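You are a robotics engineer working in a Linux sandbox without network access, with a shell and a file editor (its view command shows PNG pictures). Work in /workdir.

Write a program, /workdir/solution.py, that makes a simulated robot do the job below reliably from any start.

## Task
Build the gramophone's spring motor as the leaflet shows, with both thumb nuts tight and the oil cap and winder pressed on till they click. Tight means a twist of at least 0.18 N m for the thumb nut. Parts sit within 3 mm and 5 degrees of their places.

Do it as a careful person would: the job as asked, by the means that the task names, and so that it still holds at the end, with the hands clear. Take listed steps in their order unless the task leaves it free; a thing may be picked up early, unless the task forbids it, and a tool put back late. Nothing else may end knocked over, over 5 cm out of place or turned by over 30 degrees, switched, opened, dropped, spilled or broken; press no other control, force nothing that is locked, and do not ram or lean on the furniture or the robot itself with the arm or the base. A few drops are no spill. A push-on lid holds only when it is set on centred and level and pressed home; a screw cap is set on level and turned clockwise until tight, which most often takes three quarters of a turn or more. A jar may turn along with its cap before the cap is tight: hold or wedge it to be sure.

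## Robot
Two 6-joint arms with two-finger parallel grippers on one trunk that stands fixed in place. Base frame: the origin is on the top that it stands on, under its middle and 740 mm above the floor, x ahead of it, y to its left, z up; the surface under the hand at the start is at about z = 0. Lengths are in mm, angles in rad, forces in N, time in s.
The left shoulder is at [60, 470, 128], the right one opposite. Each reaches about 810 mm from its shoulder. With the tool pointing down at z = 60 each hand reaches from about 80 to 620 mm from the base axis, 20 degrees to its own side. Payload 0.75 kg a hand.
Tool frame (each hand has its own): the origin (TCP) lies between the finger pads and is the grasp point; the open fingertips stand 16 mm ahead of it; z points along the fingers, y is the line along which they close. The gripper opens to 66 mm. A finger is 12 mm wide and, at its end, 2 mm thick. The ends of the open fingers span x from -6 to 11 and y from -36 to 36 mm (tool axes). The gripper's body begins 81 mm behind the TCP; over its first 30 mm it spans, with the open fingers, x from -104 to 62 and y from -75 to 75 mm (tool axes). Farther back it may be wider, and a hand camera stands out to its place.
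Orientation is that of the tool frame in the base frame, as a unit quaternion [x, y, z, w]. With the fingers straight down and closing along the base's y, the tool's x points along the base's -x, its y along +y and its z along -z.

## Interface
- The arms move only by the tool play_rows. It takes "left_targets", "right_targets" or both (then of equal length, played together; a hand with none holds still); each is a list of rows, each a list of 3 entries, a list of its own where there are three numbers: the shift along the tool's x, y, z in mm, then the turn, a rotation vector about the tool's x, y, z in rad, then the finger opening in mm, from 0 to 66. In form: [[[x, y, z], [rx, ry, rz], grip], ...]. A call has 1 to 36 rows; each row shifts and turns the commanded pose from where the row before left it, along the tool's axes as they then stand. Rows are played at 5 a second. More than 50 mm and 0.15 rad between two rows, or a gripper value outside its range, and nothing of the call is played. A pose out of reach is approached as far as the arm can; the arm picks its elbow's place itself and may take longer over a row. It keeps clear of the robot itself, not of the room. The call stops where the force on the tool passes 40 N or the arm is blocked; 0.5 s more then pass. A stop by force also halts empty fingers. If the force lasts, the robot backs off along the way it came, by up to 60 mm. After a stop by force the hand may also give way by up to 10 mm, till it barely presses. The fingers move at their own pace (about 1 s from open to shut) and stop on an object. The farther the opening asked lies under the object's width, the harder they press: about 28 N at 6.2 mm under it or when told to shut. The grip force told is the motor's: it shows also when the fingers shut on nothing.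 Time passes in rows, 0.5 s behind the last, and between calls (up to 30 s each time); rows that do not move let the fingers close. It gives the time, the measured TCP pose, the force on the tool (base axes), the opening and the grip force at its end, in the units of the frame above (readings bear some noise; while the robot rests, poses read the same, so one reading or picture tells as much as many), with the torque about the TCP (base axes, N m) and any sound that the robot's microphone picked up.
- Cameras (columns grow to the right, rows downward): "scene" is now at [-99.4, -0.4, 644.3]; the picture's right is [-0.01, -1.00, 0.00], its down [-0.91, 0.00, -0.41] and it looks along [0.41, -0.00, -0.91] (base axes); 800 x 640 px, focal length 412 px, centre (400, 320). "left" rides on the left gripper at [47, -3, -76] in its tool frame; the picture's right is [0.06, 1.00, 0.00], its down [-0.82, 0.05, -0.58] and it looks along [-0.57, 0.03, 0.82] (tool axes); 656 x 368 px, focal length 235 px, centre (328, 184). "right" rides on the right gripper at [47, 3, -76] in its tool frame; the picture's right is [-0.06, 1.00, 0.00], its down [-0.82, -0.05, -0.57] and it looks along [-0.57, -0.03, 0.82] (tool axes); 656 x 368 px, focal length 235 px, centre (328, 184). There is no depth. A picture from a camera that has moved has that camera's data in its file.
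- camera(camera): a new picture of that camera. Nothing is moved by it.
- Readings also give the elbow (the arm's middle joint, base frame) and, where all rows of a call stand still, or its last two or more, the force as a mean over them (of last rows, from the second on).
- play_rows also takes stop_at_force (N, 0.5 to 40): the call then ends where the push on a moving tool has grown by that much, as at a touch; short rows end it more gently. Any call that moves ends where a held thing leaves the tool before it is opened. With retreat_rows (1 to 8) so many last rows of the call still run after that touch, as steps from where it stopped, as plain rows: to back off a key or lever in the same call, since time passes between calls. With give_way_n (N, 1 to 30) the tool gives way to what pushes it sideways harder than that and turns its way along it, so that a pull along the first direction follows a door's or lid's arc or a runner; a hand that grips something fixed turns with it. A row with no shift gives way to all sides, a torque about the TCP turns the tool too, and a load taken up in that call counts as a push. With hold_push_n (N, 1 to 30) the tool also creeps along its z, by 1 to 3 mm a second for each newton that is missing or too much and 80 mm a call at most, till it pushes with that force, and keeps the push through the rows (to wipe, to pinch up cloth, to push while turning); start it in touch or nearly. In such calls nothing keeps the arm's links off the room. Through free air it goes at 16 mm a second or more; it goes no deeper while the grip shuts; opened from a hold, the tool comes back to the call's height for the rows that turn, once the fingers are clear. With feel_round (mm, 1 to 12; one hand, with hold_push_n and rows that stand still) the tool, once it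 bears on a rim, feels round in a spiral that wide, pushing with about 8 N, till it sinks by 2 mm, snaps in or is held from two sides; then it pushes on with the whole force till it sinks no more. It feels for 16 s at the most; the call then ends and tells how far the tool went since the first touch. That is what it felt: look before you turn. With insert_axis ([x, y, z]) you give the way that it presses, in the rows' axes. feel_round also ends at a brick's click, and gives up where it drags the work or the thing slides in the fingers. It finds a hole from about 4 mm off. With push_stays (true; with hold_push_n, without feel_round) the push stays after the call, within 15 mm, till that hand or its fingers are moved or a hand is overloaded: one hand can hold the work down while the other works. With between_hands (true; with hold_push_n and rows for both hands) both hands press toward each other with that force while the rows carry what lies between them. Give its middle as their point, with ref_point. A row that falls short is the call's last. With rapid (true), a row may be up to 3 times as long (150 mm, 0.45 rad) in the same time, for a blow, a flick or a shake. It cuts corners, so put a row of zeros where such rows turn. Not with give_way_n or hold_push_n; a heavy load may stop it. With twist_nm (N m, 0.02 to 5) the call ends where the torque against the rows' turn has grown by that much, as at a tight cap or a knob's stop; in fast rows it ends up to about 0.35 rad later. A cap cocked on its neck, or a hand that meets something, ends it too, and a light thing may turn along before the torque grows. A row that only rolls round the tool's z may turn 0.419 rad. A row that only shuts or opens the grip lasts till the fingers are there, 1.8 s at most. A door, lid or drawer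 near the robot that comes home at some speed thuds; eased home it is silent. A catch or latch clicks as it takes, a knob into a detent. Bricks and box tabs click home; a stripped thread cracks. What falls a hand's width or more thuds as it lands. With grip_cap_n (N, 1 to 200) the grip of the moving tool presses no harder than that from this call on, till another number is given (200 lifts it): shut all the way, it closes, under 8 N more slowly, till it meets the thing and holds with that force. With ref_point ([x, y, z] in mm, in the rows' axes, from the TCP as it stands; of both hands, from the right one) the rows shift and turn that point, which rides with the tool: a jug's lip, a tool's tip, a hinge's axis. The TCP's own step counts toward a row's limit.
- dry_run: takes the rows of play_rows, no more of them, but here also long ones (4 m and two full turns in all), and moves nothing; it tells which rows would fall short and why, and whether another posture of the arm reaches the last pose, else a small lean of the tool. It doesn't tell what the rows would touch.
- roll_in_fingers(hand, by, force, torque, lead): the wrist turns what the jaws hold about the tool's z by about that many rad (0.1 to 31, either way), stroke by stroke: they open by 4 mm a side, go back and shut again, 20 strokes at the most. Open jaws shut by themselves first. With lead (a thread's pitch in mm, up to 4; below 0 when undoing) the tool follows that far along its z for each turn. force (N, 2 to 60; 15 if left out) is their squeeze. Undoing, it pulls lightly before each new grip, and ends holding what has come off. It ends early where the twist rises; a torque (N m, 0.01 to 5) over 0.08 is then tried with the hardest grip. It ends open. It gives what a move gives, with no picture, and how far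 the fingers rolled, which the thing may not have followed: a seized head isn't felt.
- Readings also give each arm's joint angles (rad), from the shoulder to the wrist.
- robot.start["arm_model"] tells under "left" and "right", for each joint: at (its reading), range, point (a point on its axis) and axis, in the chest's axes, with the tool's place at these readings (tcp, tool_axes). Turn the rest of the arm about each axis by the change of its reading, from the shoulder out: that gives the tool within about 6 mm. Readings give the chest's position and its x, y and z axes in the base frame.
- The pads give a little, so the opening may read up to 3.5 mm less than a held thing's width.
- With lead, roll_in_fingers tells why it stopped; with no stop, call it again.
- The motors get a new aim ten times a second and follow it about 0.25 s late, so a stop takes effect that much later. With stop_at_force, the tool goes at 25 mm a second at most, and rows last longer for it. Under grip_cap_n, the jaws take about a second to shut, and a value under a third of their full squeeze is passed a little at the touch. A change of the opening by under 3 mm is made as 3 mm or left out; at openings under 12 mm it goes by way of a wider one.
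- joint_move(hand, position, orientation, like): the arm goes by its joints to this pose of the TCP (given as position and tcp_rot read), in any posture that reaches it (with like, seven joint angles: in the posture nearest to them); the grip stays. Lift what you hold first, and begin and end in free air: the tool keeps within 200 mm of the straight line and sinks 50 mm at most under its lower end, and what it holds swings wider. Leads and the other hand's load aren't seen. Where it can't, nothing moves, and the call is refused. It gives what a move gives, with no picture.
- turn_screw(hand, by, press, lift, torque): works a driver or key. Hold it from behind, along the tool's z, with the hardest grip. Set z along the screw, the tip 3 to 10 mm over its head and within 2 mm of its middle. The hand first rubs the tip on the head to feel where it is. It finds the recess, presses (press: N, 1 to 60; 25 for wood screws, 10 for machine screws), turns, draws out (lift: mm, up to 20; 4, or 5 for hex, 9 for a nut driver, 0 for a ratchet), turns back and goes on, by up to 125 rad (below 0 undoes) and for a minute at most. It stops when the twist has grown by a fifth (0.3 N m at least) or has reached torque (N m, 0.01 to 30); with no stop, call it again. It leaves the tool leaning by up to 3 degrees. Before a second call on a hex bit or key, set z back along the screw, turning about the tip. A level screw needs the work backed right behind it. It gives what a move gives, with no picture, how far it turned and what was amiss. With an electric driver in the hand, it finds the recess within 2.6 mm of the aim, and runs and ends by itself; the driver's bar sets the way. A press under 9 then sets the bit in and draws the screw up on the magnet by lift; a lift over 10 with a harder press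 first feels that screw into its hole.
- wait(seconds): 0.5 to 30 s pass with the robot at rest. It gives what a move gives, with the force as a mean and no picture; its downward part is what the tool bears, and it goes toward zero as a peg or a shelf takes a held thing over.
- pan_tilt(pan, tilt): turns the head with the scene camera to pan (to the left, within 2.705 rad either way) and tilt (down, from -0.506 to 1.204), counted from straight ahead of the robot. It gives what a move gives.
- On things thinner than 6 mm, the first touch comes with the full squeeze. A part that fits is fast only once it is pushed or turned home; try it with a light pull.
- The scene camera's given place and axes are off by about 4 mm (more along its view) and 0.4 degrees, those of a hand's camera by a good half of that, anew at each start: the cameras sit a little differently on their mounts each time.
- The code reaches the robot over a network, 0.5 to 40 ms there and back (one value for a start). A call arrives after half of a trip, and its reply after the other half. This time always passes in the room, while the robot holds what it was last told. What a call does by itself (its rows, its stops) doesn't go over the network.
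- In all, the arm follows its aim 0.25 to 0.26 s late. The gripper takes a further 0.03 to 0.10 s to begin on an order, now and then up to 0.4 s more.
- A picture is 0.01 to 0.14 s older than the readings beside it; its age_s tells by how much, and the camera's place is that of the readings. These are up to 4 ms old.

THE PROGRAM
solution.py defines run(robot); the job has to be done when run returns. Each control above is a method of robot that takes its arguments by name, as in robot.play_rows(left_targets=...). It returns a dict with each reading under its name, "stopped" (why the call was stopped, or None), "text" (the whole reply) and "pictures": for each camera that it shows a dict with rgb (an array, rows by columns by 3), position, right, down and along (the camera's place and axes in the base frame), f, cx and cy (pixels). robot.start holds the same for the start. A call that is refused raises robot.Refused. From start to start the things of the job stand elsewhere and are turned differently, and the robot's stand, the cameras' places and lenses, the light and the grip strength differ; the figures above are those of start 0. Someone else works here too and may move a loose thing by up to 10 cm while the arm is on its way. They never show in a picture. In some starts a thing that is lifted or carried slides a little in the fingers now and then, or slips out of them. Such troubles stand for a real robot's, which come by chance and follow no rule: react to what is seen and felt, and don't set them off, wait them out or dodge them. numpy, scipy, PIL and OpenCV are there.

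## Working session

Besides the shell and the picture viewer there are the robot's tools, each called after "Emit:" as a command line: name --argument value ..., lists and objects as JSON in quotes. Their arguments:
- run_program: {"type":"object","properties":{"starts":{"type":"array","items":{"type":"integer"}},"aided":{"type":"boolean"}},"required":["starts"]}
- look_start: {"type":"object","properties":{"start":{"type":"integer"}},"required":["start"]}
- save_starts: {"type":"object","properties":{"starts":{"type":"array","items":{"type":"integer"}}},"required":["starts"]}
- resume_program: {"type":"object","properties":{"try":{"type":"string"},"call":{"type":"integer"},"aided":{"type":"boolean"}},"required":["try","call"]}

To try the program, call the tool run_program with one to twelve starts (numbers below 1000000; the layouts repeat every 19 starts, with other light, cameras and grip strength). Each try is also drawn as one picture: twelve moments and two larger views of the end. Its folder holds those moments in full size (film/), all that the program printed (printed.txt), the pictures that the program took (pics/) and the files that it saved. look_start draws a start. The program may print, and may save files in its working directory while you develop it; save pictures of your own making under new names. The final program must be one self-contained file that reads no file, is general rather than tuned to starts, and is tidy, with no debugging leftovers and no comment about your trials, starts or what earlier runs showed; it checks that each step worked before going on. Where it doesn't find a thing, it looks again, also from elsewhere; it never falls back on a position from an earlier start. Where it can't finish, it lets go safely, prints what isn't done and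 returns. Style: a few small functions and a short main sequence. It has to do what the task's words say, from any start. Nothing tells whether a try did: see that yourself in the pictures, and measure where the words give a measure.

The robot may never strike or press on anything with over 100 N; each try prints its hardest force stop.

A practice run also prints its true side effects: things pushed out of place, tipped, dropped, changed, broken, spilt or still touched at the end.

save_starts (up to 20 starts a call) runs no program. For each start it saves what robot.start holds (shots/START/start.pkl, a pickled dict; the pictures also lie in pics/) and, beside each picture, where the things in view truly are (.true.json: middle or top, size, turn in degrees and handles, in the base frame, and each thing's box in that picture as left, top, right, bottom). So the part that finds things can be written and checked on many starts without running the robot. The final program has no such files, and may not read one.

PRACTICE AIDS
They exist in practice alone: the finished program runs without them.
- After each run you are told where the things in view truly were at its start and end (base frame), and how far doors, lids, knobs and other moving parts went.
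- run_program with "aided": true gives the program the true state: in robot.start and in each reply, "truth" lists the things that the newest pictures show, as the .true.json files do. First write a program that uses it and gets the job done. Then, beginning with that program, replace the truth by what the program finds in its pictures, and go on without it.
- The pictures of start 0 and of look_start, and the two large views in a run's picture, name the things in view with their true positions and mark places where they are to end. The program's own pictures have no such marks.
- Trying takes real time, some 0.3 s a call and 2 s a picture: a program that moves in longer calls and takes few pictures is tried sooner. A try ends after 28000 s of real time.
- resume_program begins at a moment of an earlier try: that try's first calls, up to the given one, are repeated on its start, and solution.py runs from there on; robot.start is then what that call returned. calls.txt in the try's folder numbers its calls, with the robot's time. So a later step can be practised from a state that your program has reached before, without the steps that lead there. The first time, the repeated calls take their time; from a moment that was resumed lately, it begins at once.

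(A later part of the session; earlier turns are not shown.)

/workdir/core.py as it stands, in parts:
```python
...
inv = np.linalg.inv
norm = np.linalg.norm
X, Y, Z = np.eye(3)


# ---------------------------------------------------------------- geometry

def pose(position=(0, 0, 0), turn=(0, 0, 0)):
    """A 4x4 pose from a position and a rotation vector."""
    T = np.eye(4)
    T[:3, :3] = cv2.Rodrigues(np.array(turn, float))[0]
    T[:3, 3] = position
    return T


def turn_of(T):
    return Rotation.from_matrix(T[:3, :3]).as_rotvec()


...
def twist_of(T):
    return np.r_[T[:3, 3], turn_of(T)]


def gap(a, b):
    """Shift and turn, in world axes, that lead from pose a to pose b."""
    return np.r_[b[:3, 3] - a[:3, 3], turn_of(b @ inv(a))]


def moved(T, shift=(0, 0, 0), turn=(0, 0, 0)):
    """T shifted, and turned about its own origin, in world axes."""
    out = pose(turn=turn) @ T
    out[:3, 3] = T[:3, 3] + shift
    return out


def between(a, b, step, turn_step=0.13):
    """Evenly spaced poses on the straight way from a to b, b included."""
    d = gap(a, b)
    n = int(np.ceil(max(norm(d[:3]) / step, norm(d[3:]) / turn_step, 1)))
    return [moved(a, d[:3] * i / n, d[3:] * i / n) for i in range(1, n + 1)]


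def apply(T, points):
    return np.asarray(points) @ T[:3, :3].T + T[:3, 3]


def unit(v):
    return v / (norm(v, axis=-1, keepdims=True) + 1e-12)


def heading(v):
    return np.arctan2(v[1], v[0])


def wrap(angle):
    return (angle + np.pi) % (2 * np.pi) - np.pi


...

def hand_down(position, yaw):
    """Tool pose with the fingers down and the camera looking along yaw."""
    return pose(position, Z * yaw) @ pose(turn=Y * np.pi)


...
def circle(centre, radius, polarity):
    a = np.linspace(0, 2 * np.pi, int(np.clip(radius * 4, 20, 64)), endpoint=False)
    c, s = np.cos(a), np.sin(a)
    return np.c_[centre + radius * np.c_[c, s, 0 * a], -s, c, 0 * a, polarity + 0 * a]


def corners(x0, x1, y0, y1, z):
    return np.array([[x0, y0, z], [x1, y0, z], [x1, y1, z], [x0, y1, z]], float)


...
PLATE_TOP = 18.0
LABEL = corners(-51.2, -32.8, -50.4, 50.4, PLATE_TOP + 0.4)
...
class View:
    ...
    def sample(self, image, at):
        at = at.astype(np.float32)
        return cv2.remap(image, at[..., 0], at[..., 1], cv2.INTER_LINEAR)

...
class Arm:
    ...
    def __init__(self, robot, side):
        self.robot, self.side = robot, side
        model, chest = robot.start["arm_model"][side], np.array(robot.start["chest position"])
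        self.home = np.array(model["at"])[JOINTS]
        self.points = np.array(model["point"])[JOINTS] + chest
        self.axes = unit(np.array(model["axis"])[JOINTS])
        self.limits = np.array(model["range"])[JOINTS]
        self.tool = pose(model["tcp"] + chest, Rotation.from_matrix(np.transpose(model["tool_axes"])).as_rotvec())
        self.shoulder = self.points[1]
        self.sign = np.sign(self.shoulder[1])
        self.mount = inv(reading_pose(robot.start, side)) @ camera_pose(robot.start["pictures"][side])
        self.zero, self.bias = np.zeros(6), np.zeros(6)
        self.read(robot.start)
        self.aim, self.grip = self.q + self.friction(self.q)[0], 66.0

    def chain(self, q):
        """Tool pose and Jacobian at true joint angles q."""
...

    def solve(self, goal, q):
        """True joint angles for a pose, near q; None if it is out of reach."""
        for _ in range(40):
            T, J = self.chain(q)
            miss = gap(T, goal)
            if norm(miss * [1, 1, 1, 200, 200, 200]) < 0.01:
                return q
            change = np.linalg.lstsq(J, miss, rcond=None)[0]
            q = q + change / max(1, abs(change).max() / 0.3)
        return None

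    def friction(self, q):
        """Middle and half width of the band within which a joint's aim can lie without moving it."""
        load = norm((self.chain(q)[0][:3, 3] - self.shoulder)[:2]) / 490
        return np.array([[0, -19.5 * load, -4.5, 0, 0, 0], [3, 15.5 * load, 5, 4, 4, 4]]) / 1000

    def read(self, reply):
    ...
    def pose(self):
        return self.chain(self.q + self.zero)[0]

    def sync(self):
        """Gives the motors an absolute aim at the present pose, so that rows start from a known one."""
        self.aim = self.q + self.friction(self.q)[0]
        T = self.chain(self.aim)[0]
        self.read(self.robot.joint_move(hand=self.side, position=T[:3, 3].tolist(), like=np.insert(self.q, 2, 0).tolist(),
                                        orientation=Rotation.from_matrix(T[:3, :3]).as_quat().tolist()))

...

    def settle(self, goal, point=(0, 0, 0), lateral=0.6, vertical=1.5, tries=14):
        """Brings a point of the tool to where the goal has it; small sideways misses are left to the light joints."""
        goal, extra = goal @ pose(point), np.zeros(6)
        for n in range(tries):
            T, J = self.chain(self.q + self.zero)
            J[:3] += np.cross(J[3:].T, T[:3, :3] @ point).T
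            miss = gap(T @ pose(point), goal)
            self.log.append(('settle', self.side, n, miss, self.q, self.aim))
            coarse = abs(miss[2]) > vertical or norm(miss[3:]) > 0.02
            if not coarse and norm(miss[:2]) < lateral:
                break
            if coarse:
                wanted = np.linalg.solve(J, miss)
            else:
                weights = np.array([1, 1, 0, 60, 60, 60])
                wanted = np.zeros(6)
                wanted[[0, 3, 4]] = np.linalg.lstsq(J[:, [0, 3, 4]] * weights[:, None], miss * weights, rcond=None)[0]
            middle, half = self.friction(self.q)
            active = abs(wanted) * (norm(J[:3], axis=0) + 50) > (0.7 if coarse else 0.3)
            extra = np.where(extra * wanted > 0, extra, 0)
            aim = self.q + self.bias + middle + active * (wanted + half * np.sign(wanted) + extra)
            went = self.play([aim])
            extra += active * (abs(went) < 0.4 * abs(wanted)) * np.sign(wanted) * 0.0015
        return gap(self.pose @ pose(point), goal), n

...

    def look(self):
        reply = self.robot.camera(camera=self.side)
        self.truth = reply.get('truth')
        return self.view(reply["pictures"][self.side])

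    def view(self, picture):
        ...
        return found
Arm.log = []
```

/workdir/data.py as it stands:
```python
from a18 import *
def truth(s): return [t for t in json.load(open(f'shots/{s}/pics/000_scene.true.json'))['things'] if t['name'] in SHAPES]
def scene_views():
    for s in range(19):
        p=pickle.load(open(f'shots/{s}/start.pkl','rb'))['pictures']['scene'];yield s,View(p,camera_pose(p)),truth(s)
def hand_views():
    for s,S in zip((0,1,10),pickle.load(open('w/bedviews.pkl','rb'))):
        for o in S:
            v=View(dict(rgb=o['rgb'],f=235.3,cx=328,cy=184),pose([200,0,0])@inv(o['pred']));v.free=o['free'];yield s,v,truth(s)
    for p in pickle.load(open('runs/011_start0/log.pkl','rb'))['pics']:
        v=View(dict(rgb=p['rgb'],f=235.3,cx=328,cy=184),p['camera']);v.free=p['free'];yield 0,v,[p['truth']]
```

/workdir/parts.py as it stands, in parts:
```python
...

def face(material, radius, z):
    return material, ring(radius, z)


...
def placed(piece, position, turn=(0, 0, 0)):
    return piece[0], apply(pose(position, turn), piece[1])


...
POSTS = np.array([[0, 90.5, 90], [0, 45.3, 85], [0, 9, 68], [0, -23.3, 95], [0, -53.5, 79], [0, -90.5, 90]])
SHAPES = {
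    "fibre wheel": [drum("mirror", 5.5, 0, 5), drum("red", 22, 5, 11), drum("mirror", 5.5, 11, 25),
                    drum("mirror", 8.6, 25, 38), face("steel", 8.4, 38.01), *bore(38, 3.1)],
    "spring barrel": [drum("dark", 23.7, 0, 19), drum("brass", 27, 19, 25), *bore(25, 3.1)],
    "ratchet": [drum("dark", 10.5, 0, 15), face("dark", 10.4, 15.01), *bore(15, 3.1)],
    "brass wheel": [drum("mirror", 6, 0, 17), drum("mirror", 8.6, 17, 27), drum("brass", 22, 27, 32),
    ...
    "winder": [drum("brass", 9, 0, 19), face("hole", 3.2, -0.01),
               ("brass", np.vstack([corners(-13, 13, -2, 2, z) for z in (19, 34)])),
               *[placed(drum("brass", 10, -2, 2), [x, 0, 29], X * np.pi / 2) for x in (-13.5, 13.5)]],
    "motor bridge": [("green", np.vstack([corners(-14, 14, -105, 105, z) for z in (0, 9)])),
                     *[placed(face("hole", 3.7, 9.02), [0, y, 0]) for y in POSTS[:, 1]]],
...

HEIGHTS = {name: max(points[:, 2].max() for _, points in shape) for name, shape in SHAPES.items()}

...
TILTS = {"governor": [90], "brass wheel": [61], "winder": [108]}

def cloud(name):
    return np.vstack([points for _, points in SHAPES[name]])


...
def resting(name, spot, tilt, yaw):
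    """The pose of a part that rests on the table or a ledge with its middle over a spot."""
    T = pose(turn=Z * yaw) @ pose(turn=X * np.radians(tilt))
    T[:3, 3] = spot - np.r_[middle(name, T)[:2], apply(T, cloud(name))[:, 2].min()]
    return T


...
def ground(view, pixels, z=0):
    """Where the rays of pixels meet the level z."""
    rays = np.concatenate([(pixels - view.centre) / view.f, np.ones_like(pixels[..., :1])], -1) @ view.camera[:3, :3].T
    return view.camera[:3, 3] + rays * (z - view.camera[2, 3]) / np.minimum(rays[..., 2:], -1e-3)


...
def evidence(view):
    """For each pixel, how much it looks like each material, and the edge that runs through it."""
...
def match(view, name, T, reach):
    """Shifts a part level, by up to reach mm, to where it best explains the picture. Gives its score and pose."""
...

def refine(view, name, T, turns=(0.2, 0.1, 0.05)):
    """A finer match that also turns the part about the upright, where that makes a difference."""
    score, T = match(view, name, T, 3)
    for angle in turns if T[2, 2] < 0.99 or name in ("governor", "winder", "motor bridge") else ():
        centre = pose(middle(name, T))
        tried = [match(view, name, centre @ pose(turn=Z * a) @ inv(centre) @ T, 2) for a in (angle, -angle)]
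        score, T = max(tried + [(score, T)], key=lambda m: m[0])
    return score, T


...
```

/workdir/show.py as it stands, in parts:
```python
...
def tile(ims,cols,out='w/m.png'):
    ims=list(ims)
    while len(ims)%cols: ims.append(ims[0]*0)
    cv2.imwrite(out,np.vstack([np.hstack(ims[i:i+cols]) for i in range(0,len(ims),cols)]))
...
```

View /workdir/w/m.png

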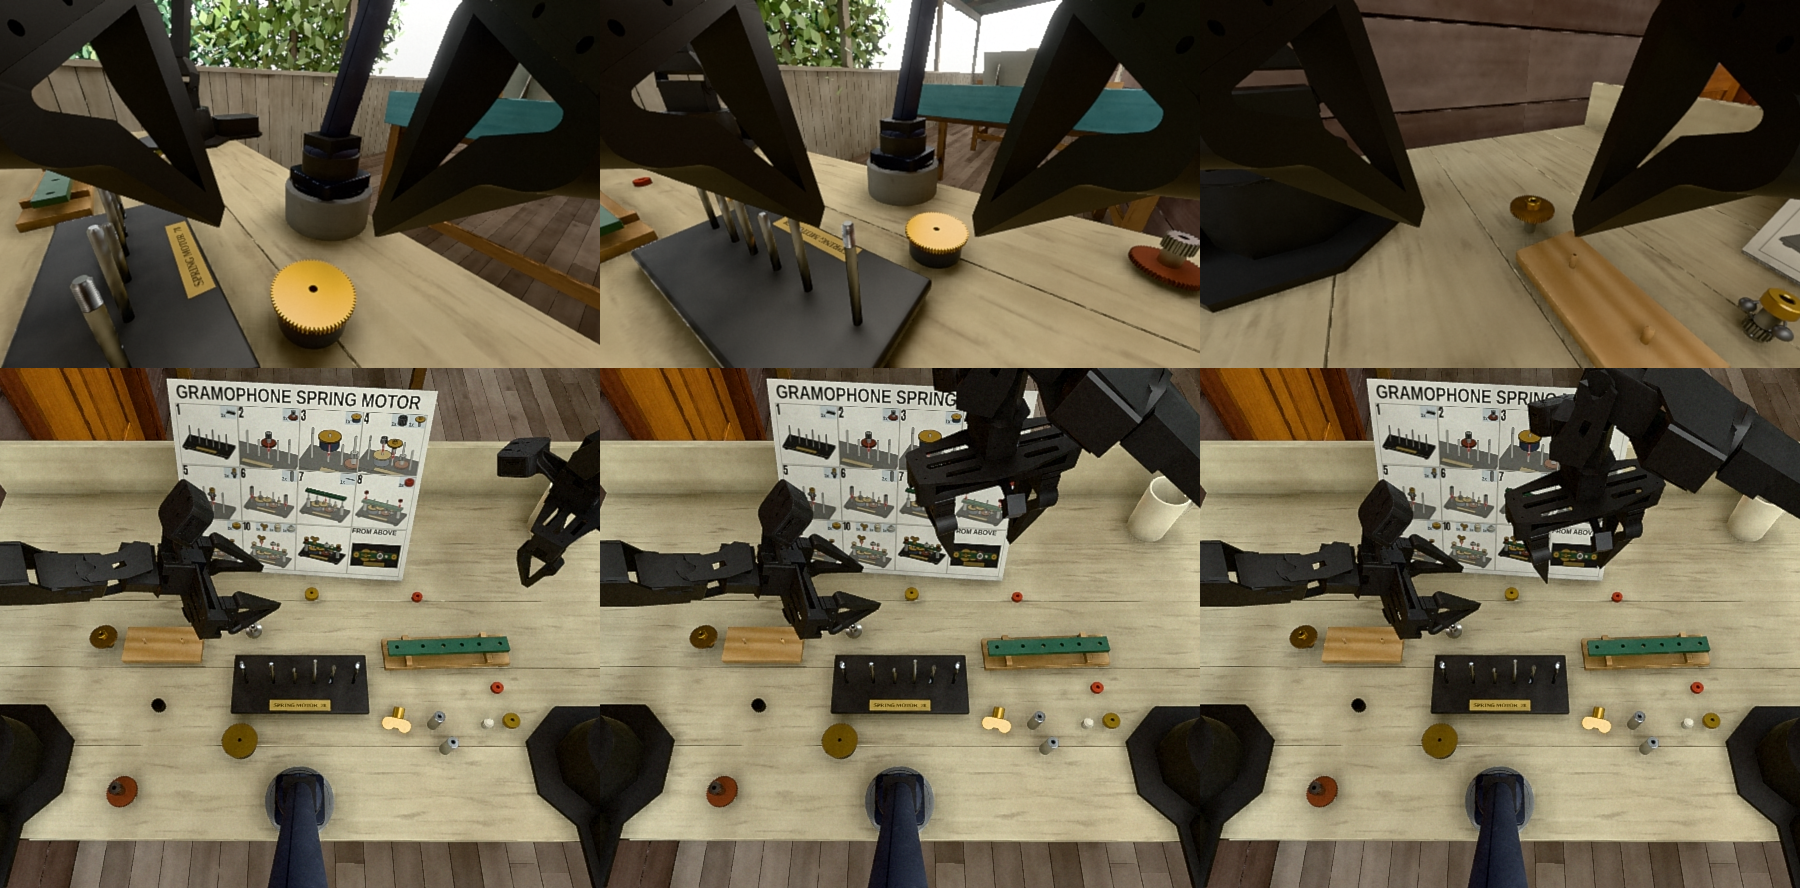

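```bash
cd /workdir
python3 - <<'E'
s=open('core.py').read()
a=s.index('    def solve(self, goal, q):');b=s.index('    def friction(')
s=s[:a]+'''    def solve(self, goal, q=None):
        """True joint angles for a pose, near q or else in the plainest posture; None if it is out of reach."""
        if q is None:
            outward = unit((apply(goal, -200 * Z) - self.shoulder) * [1, 1, 0])
            pitch = np.arctan2(goal[:3, 2] @ outward, -goal[2, 2])
            q = np.array([-heading(outward), 0.1, 1.6, 0, 1.44 - pitch, wrap(yaw_of(goal) - heading(outward))])
        for _ in range(25):
            T, J = self.chain(q)
            miss = gap(T, goal)
            if norm(miss * [1, 1, 1, 200, 200, 200]) < 0.01:
                inside = (q > self.limits[:, 0] + 0.05) & (q < self.limits[:, 1] - 0.05)
                return q if inside.all() else None
            change = np.linalg.lstsq(J, miss, rcond=None)[0]
            q = q + change / max(1, abs(change).max() / 0.3)
        return None

'''+s[b:]
a=s.index('    def sync(self):');b=s.index('    def settle(')
s=s[:a]+'''    def aim_for(self, q, change):
        """The aim that brings the joints to true angles q when they get there by the given change."""
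        middle, half = self.friction(q)
        return q - self.zero + middle + half * np.clip(change / 0.002, -1, 1)

    def sync(self, aim=None):
        """Gives the motors an absolute aim, by default the present pose, so that rows start from a known one."""
        self.aim = self.aim_for(self.q + self.zero, 0) if aim is None else aim
        T = self.chain(self.aim)[0]
        try:
            self.read(self.robot.joint_move(
                hand=self.side, position=T[:3, 3].tolist(), like=np.insert(self.aim, 2, 0).tolist(),
                orientation=Rotation.from_matrix(T[:3, :3]).as_quat().tolist()))
        except self.robot.Refused as refusal:
            note('sync refused', refusal)  #dev
            self.aim = self.q

    def rows(self, aims, step, turn_step):
        poses = [self.chain(self.aim)[0]]
        for aim in aims:
            poses += between(poses[-1], self.chain(aim)[0], step, turn_step)
        steps = [inv(a) @ b for a, b in zip(poses, poses[1:])]
        return [[s[:3, 3].tolist(), turn_of(s).tolist(), self.grip] for s in steps]

    def call(self, rows, **options):
        self.read(self.robot.play_rows(**{self.side + "_targets": rows}, **options))
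        return self.reply["stopped"]

    def play(self, aims, **options):
        """Plays joint aims, as the motors count them. Tells whether they ran to their end."""
        rows = self.rows(aims, 48, 0.145)
        for i in range(0, len(rows), 36):
            if self.call(rows[i:i + 36], **options):
                note('stopped', self.side, self.reply["stopped"])  #dev
                self.sync()
                return False
        self.aim = aims[-1]
        return True

    def allows(self, path):
        """Whether the arm can follow a path of true joint angles without meeting the robot itself."""
        picks = np.unique(np.linspace(0, len(path) - 1, 30).round().astype(int))
        rows = self.rows([path[i] - self.zero for i in picks], 999, 9)
        return "short" not in self.robot.dry_run(**{self.side + "_targets": rows})["text"]

    def straight(self, q, goals, step=30):
        """The joints' path from q along straight lines through the goals; None if it leaves the reach."""
        path = [q]
        for goal in goals:
            for waypoint in between(self.chain(path[-1])[0], goal, step):
                path.append(self.solve(waypoint, path[-1]))
                if path[-1] is None:
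                    return None
        return path

    def sweep(self, a, b):
        """The path on which all joints turn evenly from a to b."""
        speed = np.max([abs(self.chain(q)[1] @ (b - a)) / [30, 30, 30, 0.1, 0.1, 0.1] for q in (a, b)])
        return list(np.linspace(a, b, int(speed) + 2))

    def follow(self, path, **options):
        return self.play([self.aim_for(b, b - a) for a, b in zip(path, path[1:])], **options)

    def move(self, *goals, step=30, **options):
        path = self.straight(self.q + self.zero, goals, step)
        if path is None:
            raise Setback("a pose is out of the arm's reach")
        return self.follow(path, **options)

'''+s[b:]
a=s.index('    def settle(');b=s.index('    def look(')
s=s[:a]+'''    def settle(self, goal, point=(0, 0, 0), lateral=0.6, vertical=1.5, tries=12):
        """Brings a point of the tool to where the goal has it; small sideways misses are left to the light joints."""
        goal, extra = goal @ pose(point), np.zeros(6)
        for n in range(tries):
            T, J = self.chain(self.q + self.zero)
            J[:3] += np.cross(J[3:].T, T[:3, :3] @ point).T
            miss = gap(T @ pose(point), goal)
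            coarse = abs(miss[2]) > vertical or norm(miss[3:]) > 0.02
            if not coarse and norm(miss[:2]) < lateral:
                break
            joints = [0, 1, 2, 3, 4, 5] if coarse else [0, 3, 4]
            weights = np.array([1, 1, coarse, 60, 60, 60])
            wanted = np.zeros(6)
            wanted[joints] = np.linalg.lstsq(J[:, joints] * weights[:, None], miss * weights, rcond=None)[0]
            wanted *= abs(wanted) * (norm(J[:3], axis=0) + 50) > (0.7 if coarse else 0.3)
            extra, before = np.where(extra * wanted > 0, extra, 0), self.q
            self.play([self.aim_for(self.q + self.zero + wanted, wanted * 99) + extra])
            extra += (abs(self.q - before) < 0.4 * abs(wanted)) * np.sign(wanted) * 0.0015
        if n == tries - 1: note('settle gave up', miss[:3])  #dev

    def set_grip(self, opening):
        self.grip = float(np.clip(opening, 0, 66))
        self.play([self.aim])

'''+s[b:]
s=s.replace('''        self.truth = reply.get('truth')
        return self.view(reply["pictures"][self.side])''','''        view = self.view(reply["pictures"][self.side])
        PICS.append(dict(tag=str(LOG[-1:])[:60], side=self.side, rgb=view.rgb, camera=view.camera, tool=self.pose, q=self.q, opening=self.opening, truth=reply.get('truth'), free=view.free))  #dev
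        return view''').replace("Arm.log = []\n","")
s=s.replace("        self.zero, self.bias = np.zeros(6), np.zeros(6)\n","        self.zero = np.zeros(6)\n")
s=s.replace("def hand_down(",'''def yaw_of(tool):
    """The heading along which a hand's camera looks."""
    return heading(tool[:3, 1]) - np.pi / 2


def at_height(T, z):
    return moved(T, Z * (z - T[2, 3]))


def hand_down(''')
s=s.replace("X, Y, Z = np.eye(3)\n",'''X, Y, Z = np.eye(3)
LOG, PICS = [], []  #dev
def note(*a):  #dev
    LOG.append(' '.join(str(np.round(x, 2)) if isinstance(x, (float, np.floating, np.ndarray)) else str(x) for x in a))  #dev


class Setback(Exception):
    """A step didn't go as planned."""
''')
open('core.py','w').write(s)

s=open('parts.py').read()
a=s.index('    "motor bridge": [("green"');b=s.index('HEIGHTS =')
s=s[:a]+'''    "motor bridge": [block("green", 105, 14, 0, 9), *[placed(face("hole", 3.7, 9.02), [y, 0, 0]) for y in POSTS[:, 1]]],
    "motor bed": [block("dark", 55, 115, 8, PLATE_TOP), ("brass", LABEL)],
}
'''+s[b:]
s=s.replace('''("brass", np.vstack([corners(-13, 13, -2, 2, z) for z in (19, 34)])),''','''block("brass", 13, 2, 19, 34),''')
s=s.replace("def face(",'''def block(material, half_x, half_y, bottom, top):
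    return material, np.vstack([corners(-half_x, half_x, -half_y, half_y, z) for z in (bottom, top)])


def face(''')
a=s.index('def refine(')
s=s[:a]+'''def turned(name, T, angle):
    centre = pose(middle(name, T))
    return centre @ pose(turn=Z * angle) @ inv(centre) @ T


def best(matches):
    return max(matches, key=lambda m: m[0])


def refine(view, name, T):
    """A finer match that also turns the part about the upright, where that makes a difference."""
    score, T = match(view, name, T, 3)
    if name in UPRIGHT_YAWS or not upright(T):
        for angle in 0.2 / 2 ** np.arange(7 if name in ("motor bridge", "motor bed") else 4):
            score, T = best([(score, T)] + [match(view, name, turned(name, T, a), 2) for a in (angle, -angle)])
    return score, T


def locate(view, name, spot, reach, levels=(0,)):
    """The best score and pose that a part gets, standing or lying, near a spot of the picture."""
    rests = [(0, yaw) for yaw in UPRIGHT_YAWS.get(name, [0])]
    rests += [(tilt, yaw) for tilt in TILTS.get(name, ()) for yaw in np.arange(0, 6.2, 0.52)]
    found = []
    for level in levels:
        under = ground(view, view.pixels(spot), level + HEIGHTS[name] / 2) - Z * HEIGHTS[name] / 2
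        _, T = best(match(view, name, resting(name, under, *rest), reach) for rest in rests)
        found.append(refine(view, name, T))
    return best(found)


def silhouette(view, name, T):
    return cv2.convexHull(np.int32(np.clip(view.pixels(apply(T, cloud(name))), -3000, 3000)))


def spots_of_note(view, skip):
    """Points on the table where something stands out from it, with the materials seen there."""
    scale = view.f / view.camera[2, 3]
    blurred = {m: cv2.GaussianBlur(view.maps[m], (0, 0), 3 * scale) for m in ("brass", "red", "dark", "steel", "white")}
    strength = np.max(list(blurred.values()), 0) * (skip == 0)
    for _ in range(150):
        _, peak, _, pixel = cv2.minMaxLoc(strength)
        if peak < 0.22:
            break
        cv2.circle(strength, pixel, int(17 * scale), 0, -1)
        yield ground(view, np.array(pixel, float), 15), {m for m, image in blurred.items() if image[pixel[::-1]] > 0.1}
'''
s=s.replace('''def cloud(name):''','''# The headings to try for standing parts that aren't round.
UPRIGHT_YAWS = {"governor": (0, 0.7, 1.4), "winder": np.arange(0, 3, 0.52), "motor bridge": np.arange(0, 6.2, 0.131),
                "motor bed": (-0.3, 0, 0.3)}


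def upright(T):
    return T[2, 2] > 0.95


def cloud(name):''')
s=s.replace('''    T[:3, 3] = spot - np.r_[middle(name, T)[:2], apply(T, cloud(name))[:, 2].min()]''','''    T[:3, 3] = spot - np.r_[middle(name, T)[:2], apply(T, cloud(name))[:, 2].min() if tilt else 0]''')
open('parts.py','w').write(s)
E
cat > room.py <<'E'
from parts import *

# ---------------------------------------------------------------- the table top

CELL = 3.0
GRID = np.stack(np.meshgrid(np.arange(-150, 760, CELL), np.arange(-660, 660, CELL), [0], indexing="ij"), -1)[:, :, 0]
SMALL_PARTS = [name for name in SHAPES if not name.startswith("motor")]


def cells(points):
    return np.clip(np.int32((points[..., :2] - GRID[0, 0, :2]) / CELL + 0.5), 0, np.array(GRID.shape[:2]) - 1)


def disc(radius):
    return cv2.getStructuringElement(cv2.MORPH_ELLIPSE, (2 * int(radius) + 1,) * 2)


def footprint(points):
    mask = np.zeros(GRID.shape[:2], np.uint8)
    return cv2.fillConvexPoly(mask, cv2.convexHull(cells(points)[:, ::-1].copy()), 1)


def from_above(view, image, z=0):
    return view.sample(np.float32(image), view.pixels(GRID + Z * z))


def fixtures(view, arms):
    """Heights of the leaflet, which leans back from the table's far side, and of the robot's own feet."""
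    paper = from_above(view, view.maps["steel"] + view.maps["white"] + view.maps["cream"]) > 0.5
    paper = cv2.morphologyEx(np.uint8(paper & (GRID[..., 0] > 300)), cv2.MORPH_CLOSE, disc(1))
    _, labels, stats, _ = cv2.connectedComponentsWithStats(cv2.morphologyEx(paper, cv2.MORPH_OPEN, disc(3)))
    big = 1 + np.flatnonzero(stats[1:, cv2.CC_STAT_AREA] * CELL ** 2 > 8000)
    heights = np.zeros(GRID.shape[:2], np.float32)
    if len(big):
        heights += np.minimum(2.1 * CELL * footprint(GRID[np.isin(labels, big)]).cumsum(0), 280)
    feet = [(np.zeros(3), 48, 50), (np.zeros(3), 36, 120)]
    feet += [(arm.shoulder, radius, height) for arm in arms for radius, height in ((106, 22), (70, 120))]
    for centre, radius, height in feet:
        heights = np.maximum(heights, np.float32(height) * (norm((GRID - centre)[..., :2], axis=-1) < radius))
    return heights


def inventory(view, fixed, bed, mounted, names):
    """What may be lying about: for each spot, the scores and poses of the parts that it could be, the best first."""
    view.maps = evidence(view)
    pixels = np.indices(view.free.shape)[::-1].transpose(1, 2, 0).astype(float)
    spots = ground(view, pixels)
    skip = (cv2.dilate(fixed, disc(1))[tuple(cells(spots).T)].T > 0) | (spots[..., 0] < -70) | (spots[..., 0] > 560)
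    skip = np.uint8(skip | (abs(spots[..., 1]) > 520) | (norm(spots - view.camera[:3, 3], axis=-1) > 2.2 * view.camera[2, 3]))
    for name, T in mounted:
        cv2.fillConvexPoly(skip, silhouette(view, name, T), 1)
    plate = cv2.fillConvexPoly(np.zeros_like(skip), silhouette(view, "motor bed", bed), 1)
    skip |= cv2.dilate(plate, disc(2)) & (view.maps["dark"] > 0.1)
    sightings = []
    for spot, materials in spots_of_note(view, skip):
        kinds = [name for name in names if materials & {m for m, _ in SHAPES[name]}]
        ranked = sorted(((*locate(view, name, spot, 20), name) for name in kinds), key=lambda m: -m[0])
        if ranked and ranked[0][0] > 0.25:
            sightings.append(ranked)
    kept = []
    for ranked in sorted(sightings, key=lambda r: -r[0][0]):
        centre = middle(ranked[0][2], ranked[0][1])
        if all(norm((middle(name, T) - centre)[:2]) > 5 + norm(cloud(name)[:, :2], axis=1).max() for (_, T, name), *_ in kept):
            kept.append(ranked)
    return kept
E
cat > a22.py <<'E'
from data import *
from room import *
import time,types
def job(a):
    s,v,ts=a;t0=time.time()
    v.maps=evidence(v);arms=[types.SimpleNamespace(shoulder=np.array([60,y,128.])) for y in(470,-470)]
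    sc,bed=locate(v,'motor bed',np.array([200.,0,9]),200);sc,bed=refine(v,'motor bed',match(v,'motor bed',bed,15)[1])
    fixed=fixtures(v,arms)
    green=from_above(v,cv2.GaussianBlur(v.maps['green'],(0,0),3),31)*(fixed==0)
    spot=np.median(GRID[green>.5],0)+Z*31
    sb,B=locate(v,'motor bridge',spot,30,(22,))
    I=inventory(v,fixed,bed,[('motor bridge',B)],SMALL_PARTS)
    im=v.rgb[...,::-1].copy();out=[];used=set();errs=[]
    for t in ts:
        if t['name']=='motor bridge': out.append(f"bridge {sb:.2f} {np.degrees(wrap(heading(B[:,0])-np.radians(t['yaw']))):.1f} y{t['yaw']}");continue
        d=[norm((middle(r[0][2],r[0][1])-t['centre'])[:2]) for r in I];i=int(np.argmin(d))
        if d[i]>25: out.append('MISS '+t['name']);continue
        used.add(i);errs.append((middle(I[i][0][2],I[i][0][1])-t['centre'])[:2])
        if I[i][0][2]!=t['name'] or upright(I[i][0][1])!=(t['tilt']==0): out.append(f"WRONG {t['name']}:"+str([(x[2][:6],round(x[0],2)) for x in I[i][:3]]))
    fp=[(r[0][2][:6],round(r[0][0],2),*middle(r[0][2],r[0][1])[:2].astype(int).tolist()) for i,r in enumerate(I) if i not in used]
    for r in I: cv2.polylines(im,[silhouette(v,r[0][2],r[0][1])],True,(255,0,0))
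    top=from_above(v,v.rgb[...,::-1]).astype('u1');top[(fixed>0)&(cv2.erode(fixed,disc(1))==0)]=(0,0,255)
    return f"{s} bed {sc:.2f} {twist_of(bed)[[0,1]].round()} {np.degrees(heading(bed[:,0])):.1f} err {np.median(errs,0).round()} {out} FP{len(fp)} {fp[:4]} {time.time()-t0:.0f}s",top[::-1,::-1]
from multiprocessing import Pool
cv2.setNumThreads(1)
O=Pool(2).map(job,list(scene_views()))
for o in O: print(o[0])
tile([o[1] for o in O[:12]],4)
E
OMP_NUM_THREADS=1 python3 a22.py
```

```text
0 bed 0.90 [197.  -2.] -0.5 err [-4. -3.] ['bridge 0.48 177.1 y-87.0', 'MISS oil cap', "WRONG winder:[('winder', 0.46), ('brass ', 0.38), ('thumb ', 0.34)]"] FP14 [('winder', 0.43, 153, -26), ('winder', 0.42, 234, -208), ('thumb ', 0.42, 158, 37), ('winder', 0.34, 253, 274)] 16s
1 bed 0.96 [203.   1.] 0.2 err [3. 1.] ['bridge 0.59 179.5 y-90.0', 'MISS oil cap'] FP16 [('winder', 0.43, 158, -26), ('winder', 0.43, 158, 24), ('winder', 0.39, 266, -222), ('brass ', 0.32, 311, 296)] 15s
2 bed 0.95 [193. 100.] -0.5 err [-8. -0.] ['bridge 0.26 -6.3 y-89.0', 'MISS rubber cushion', 'MISS turntable hub', "WRONG winder:[('winder', 0.45), ('thumb ', 0.32), ('brass ', 0.31)]"] FP17 [('winder', 0.48, 147, 74), ('winder', 0.46, 148, 122), ('ratche', 0.4, 236, -4), ('ratche', 0.36, 523, 350)] 13s
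3 bed 0.94 [199.   5.] 0.4 err [-1.  5.] ['MISS brass wheel', 'bridge 0.54 0.2 y-92.0', 'MISS oil cap'] FP16 [('winder', 0.47, 155, 28), ('winder', 0.46, 154, -20), ('winder', 0.39, 310, -198), ('winder', 0.36, 252, 283)] 14s
4 bed 0.89 [197.  -2.] 0.0 err [-2. -2.] ['bridge 0.77 -179.9 y-99.0', 'MISS pillar', 'MISS oil cap'] FP13 [('winder', 0.46, 152, -27), ('winder', 0.45, 174, -207), ('winder', 0.42, 153, 22), ('winder', 0.31, 249, 231)] 14s
5 bed 0.94 [203.  -0.] 0.0 err [ 3. -1.] ['MISS brass wheel', 'bridge 0.72 179.6 y-76.0', 'MISS pillar', 'MISS oil cap', "WRONG winder:[('thumb ', 0.39), ('winder', 0.35), ('brass ', 0.26)]"] FP18 [('winder', 0.48, 158, -25), ('thumb ', 0.45, 164, 40), ('ratche', 0.37, 38, -24), ('winder', 0.35, 294, 195)] 13s
6 bed 0.93 [199.  52.] 0.0 err [-1.  3.] ['bridge 0.85 179.9 y-90.0', 'MISS oil cap'] FP19 [('thumb ', 0.47, 160, 11), ('thumb ', 0.4, 160, 94), ('winder', 0.39, 258, -178), ('winder', 0.38, 258, -238)] 15s
7 bed 0.97 [205.   1.] -0.7 err [5. 2.] ['MISS spring barrel', 'bridge 0.34 6.2 y-109.0', 'MISS rubber cushion', 'MISS oil cap'] FP16 [('winder', 0.46, 161, -23), ('winder', 0.43, 162, 27), ('winder', 0.42, 213, -270), ('pillar', 0.32, 236, -101)] 13s
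8 bed 0.99 [204.   5.] 0.0 err [5. 5.] ['bridge 0.66 0.5 y-89.0'] FP15 [('winder', 0.49, 248, -230), ('winder', 0.43, 161, -21), ('thumb ', 0.43, 165, 46), ('winder', 0.42, 249, -182)] 15s
9 bed 1.00 [201.  -4.] -0.7 err [-1. -4.] ['MISS brass wheel', 'bridge 0.54 -1.4 y-93.0', 'MISS oil cap'] FP15 [('winder', 0.47, 155, -28), ('winder', 0.45, 156, 23), ('winder', 0.41, 307, -247), ('winder', 0.34, 313, -197)] 13s
10 bed 0.95 [203.   2.] 0.0 err [3. 2.] ['bridge 0.86 180.0 y-94.0', 'MISS pillar', "WRONG winder:[('winder', 0.77), ('brass ', 0.42), ('thumb ', 0.39)]"] FP12 [('thumb ', 0.42, 163, -38), ('winder', 0.41, 161, 28), ('winder', 0.41, 238, -215), ('brass ', 0.38, 231, 284)] 16s
11 bed 0.88 [192.  -6.] 0.7 err [-7. -8.] ['bridge 0.42 178.8 y-70.0'] FP16 [('winder', 0.48, 233, -221), ('thumb ', 0.43, 153, -46), ('winder', 0.42, 217, -168), ('winder', 0.41, 151, 19)] 15s
12 bed 0.95 [201.  48.] -0.4 err [ 1. -2.] ['bridge 0.30 91.6 y-92.0'] FP14 [('winder', 0.45, 157, 22), ('winder', 0.44, 158, 74), ('winder', 0.36, 264, -160), ('winder', 0.36, 261, -189)] 14s
13 bed 0.84 [ 196. -109.] 0.0 err [-4. -9.] ['bridge 0.75 -179.5 y-79.0', 'MISS rubber cushion', 'MISS thumb nut', 'MISS oil cap', 'MISS motor bed'] FP16 [('winder', 0.47, 151, -83), ('winder', 0.45, 150, -131), ('ratche', 0.42, -26, -33), ('pillar', 0.36, 230, -1)] 12s
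14 bed 0.95 [198.  -2.] 0.0 err [-2. -3.] ['MISS governor', 'bridge 0.51 0.7 y-93.0', 'MISS oil cap', 'MISS motor bed'] FP16 [('winder', 0.48, 153, -27), ('winder', 0.44, 298, -238), ('winder', 0.44, 153, 22), ('winder', 0.35, 251, 276)] 13s
15 bed 0.98 [202.  -0.] -0.4 err [ 3. -0.] ['bridge 0.53 -0.7 y-90.0', 'MISS oil cap'] FP19 [('winder', 0.47, 158, -25), ('winder', 0.43, 160, 25), ('winder', 0.39, 269, -235), ('winder', 0.37, 269, -283)] 14s
16 bed 0.97 [197.   4.] 0.0 err [-3.  4.] ['bridge 0.37 -71.5 y-98.0', 'MISS winder'] FP16 [('winder', 0.47, 153, -21), ('winder', 0.45, 152, 28), ('winder', 0.42, 229, -250), ('winder', 0.37, 252, 284)] 13s
17 bed 0.94 [202.   5.] -0.4 err [3. 6.] ['MISS governor', 'bridge 0.25 -1.2 y-90.0', 'MISS thumb nut', 'MISS oil cap'] FP11 [('winder', 0.42, 219, 280), ('winder', 0.38, 259, -216), ('brass ', 0.3, 277, -166), ('ratche', 0.3, 160, 110)] 14s
18 bed 0.95 [199.  -7.] -0.2 err [-1. -7.] ['bridge 0.65 0.0 y-85.0', 'MISS pillar', 'MISS oil cap', 'MISS motor bed'] FP17 [('winder', 0.49, 154, -30), ('winder', 0.48, 155, 17), ('winder', 0.45, 274, -240), ('winder', 0.37, 273, -182)] 14s
```

```bash
cd /workdir; ls; wc -l *.py
```

```text
__pycache__
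a1.py
a10.py
a11.py
a12.py
a13.py
a14.py
a15.py
a16.py
a17.py
a18.py
a19.py
a2.py
a20.py
a21.py
a22.py
a3.py
a4.py
a5.py
a6.py
a7.py
a8.py
a9.py
calib.py
core.py
data.py
dev.py
exp10.py
kin.py
mont.py
parts.py
pics
room.py
runs
shots
show.py
solution.py
start0
vis.py
w
   11 a1.py
   25 a10.py
   40 a11.py
   41 a12.py
   23 a13.py
   17 a14.py
   56 a15.py
   31 a16.py
   15 a17.py
   33 a18.py
   29 a19.py
   22 a2.py
   27 a20.py
   20 a21.py
   28 a22.py
   15 a3.py
   39 a4.py
   15 a5.py
   53 a6.py
   22 a7.py
   27 a8.py
   14 a9.py
   61 calib.py
  436 core.py
   11 data.py
   30 dev.py
   54 exp10.py
   24 kin.py
   12 mont.py
  237 parts.py
   65 room.py
   11 show.py
   29 solution.py
   56 vis.py
 1629 total
```

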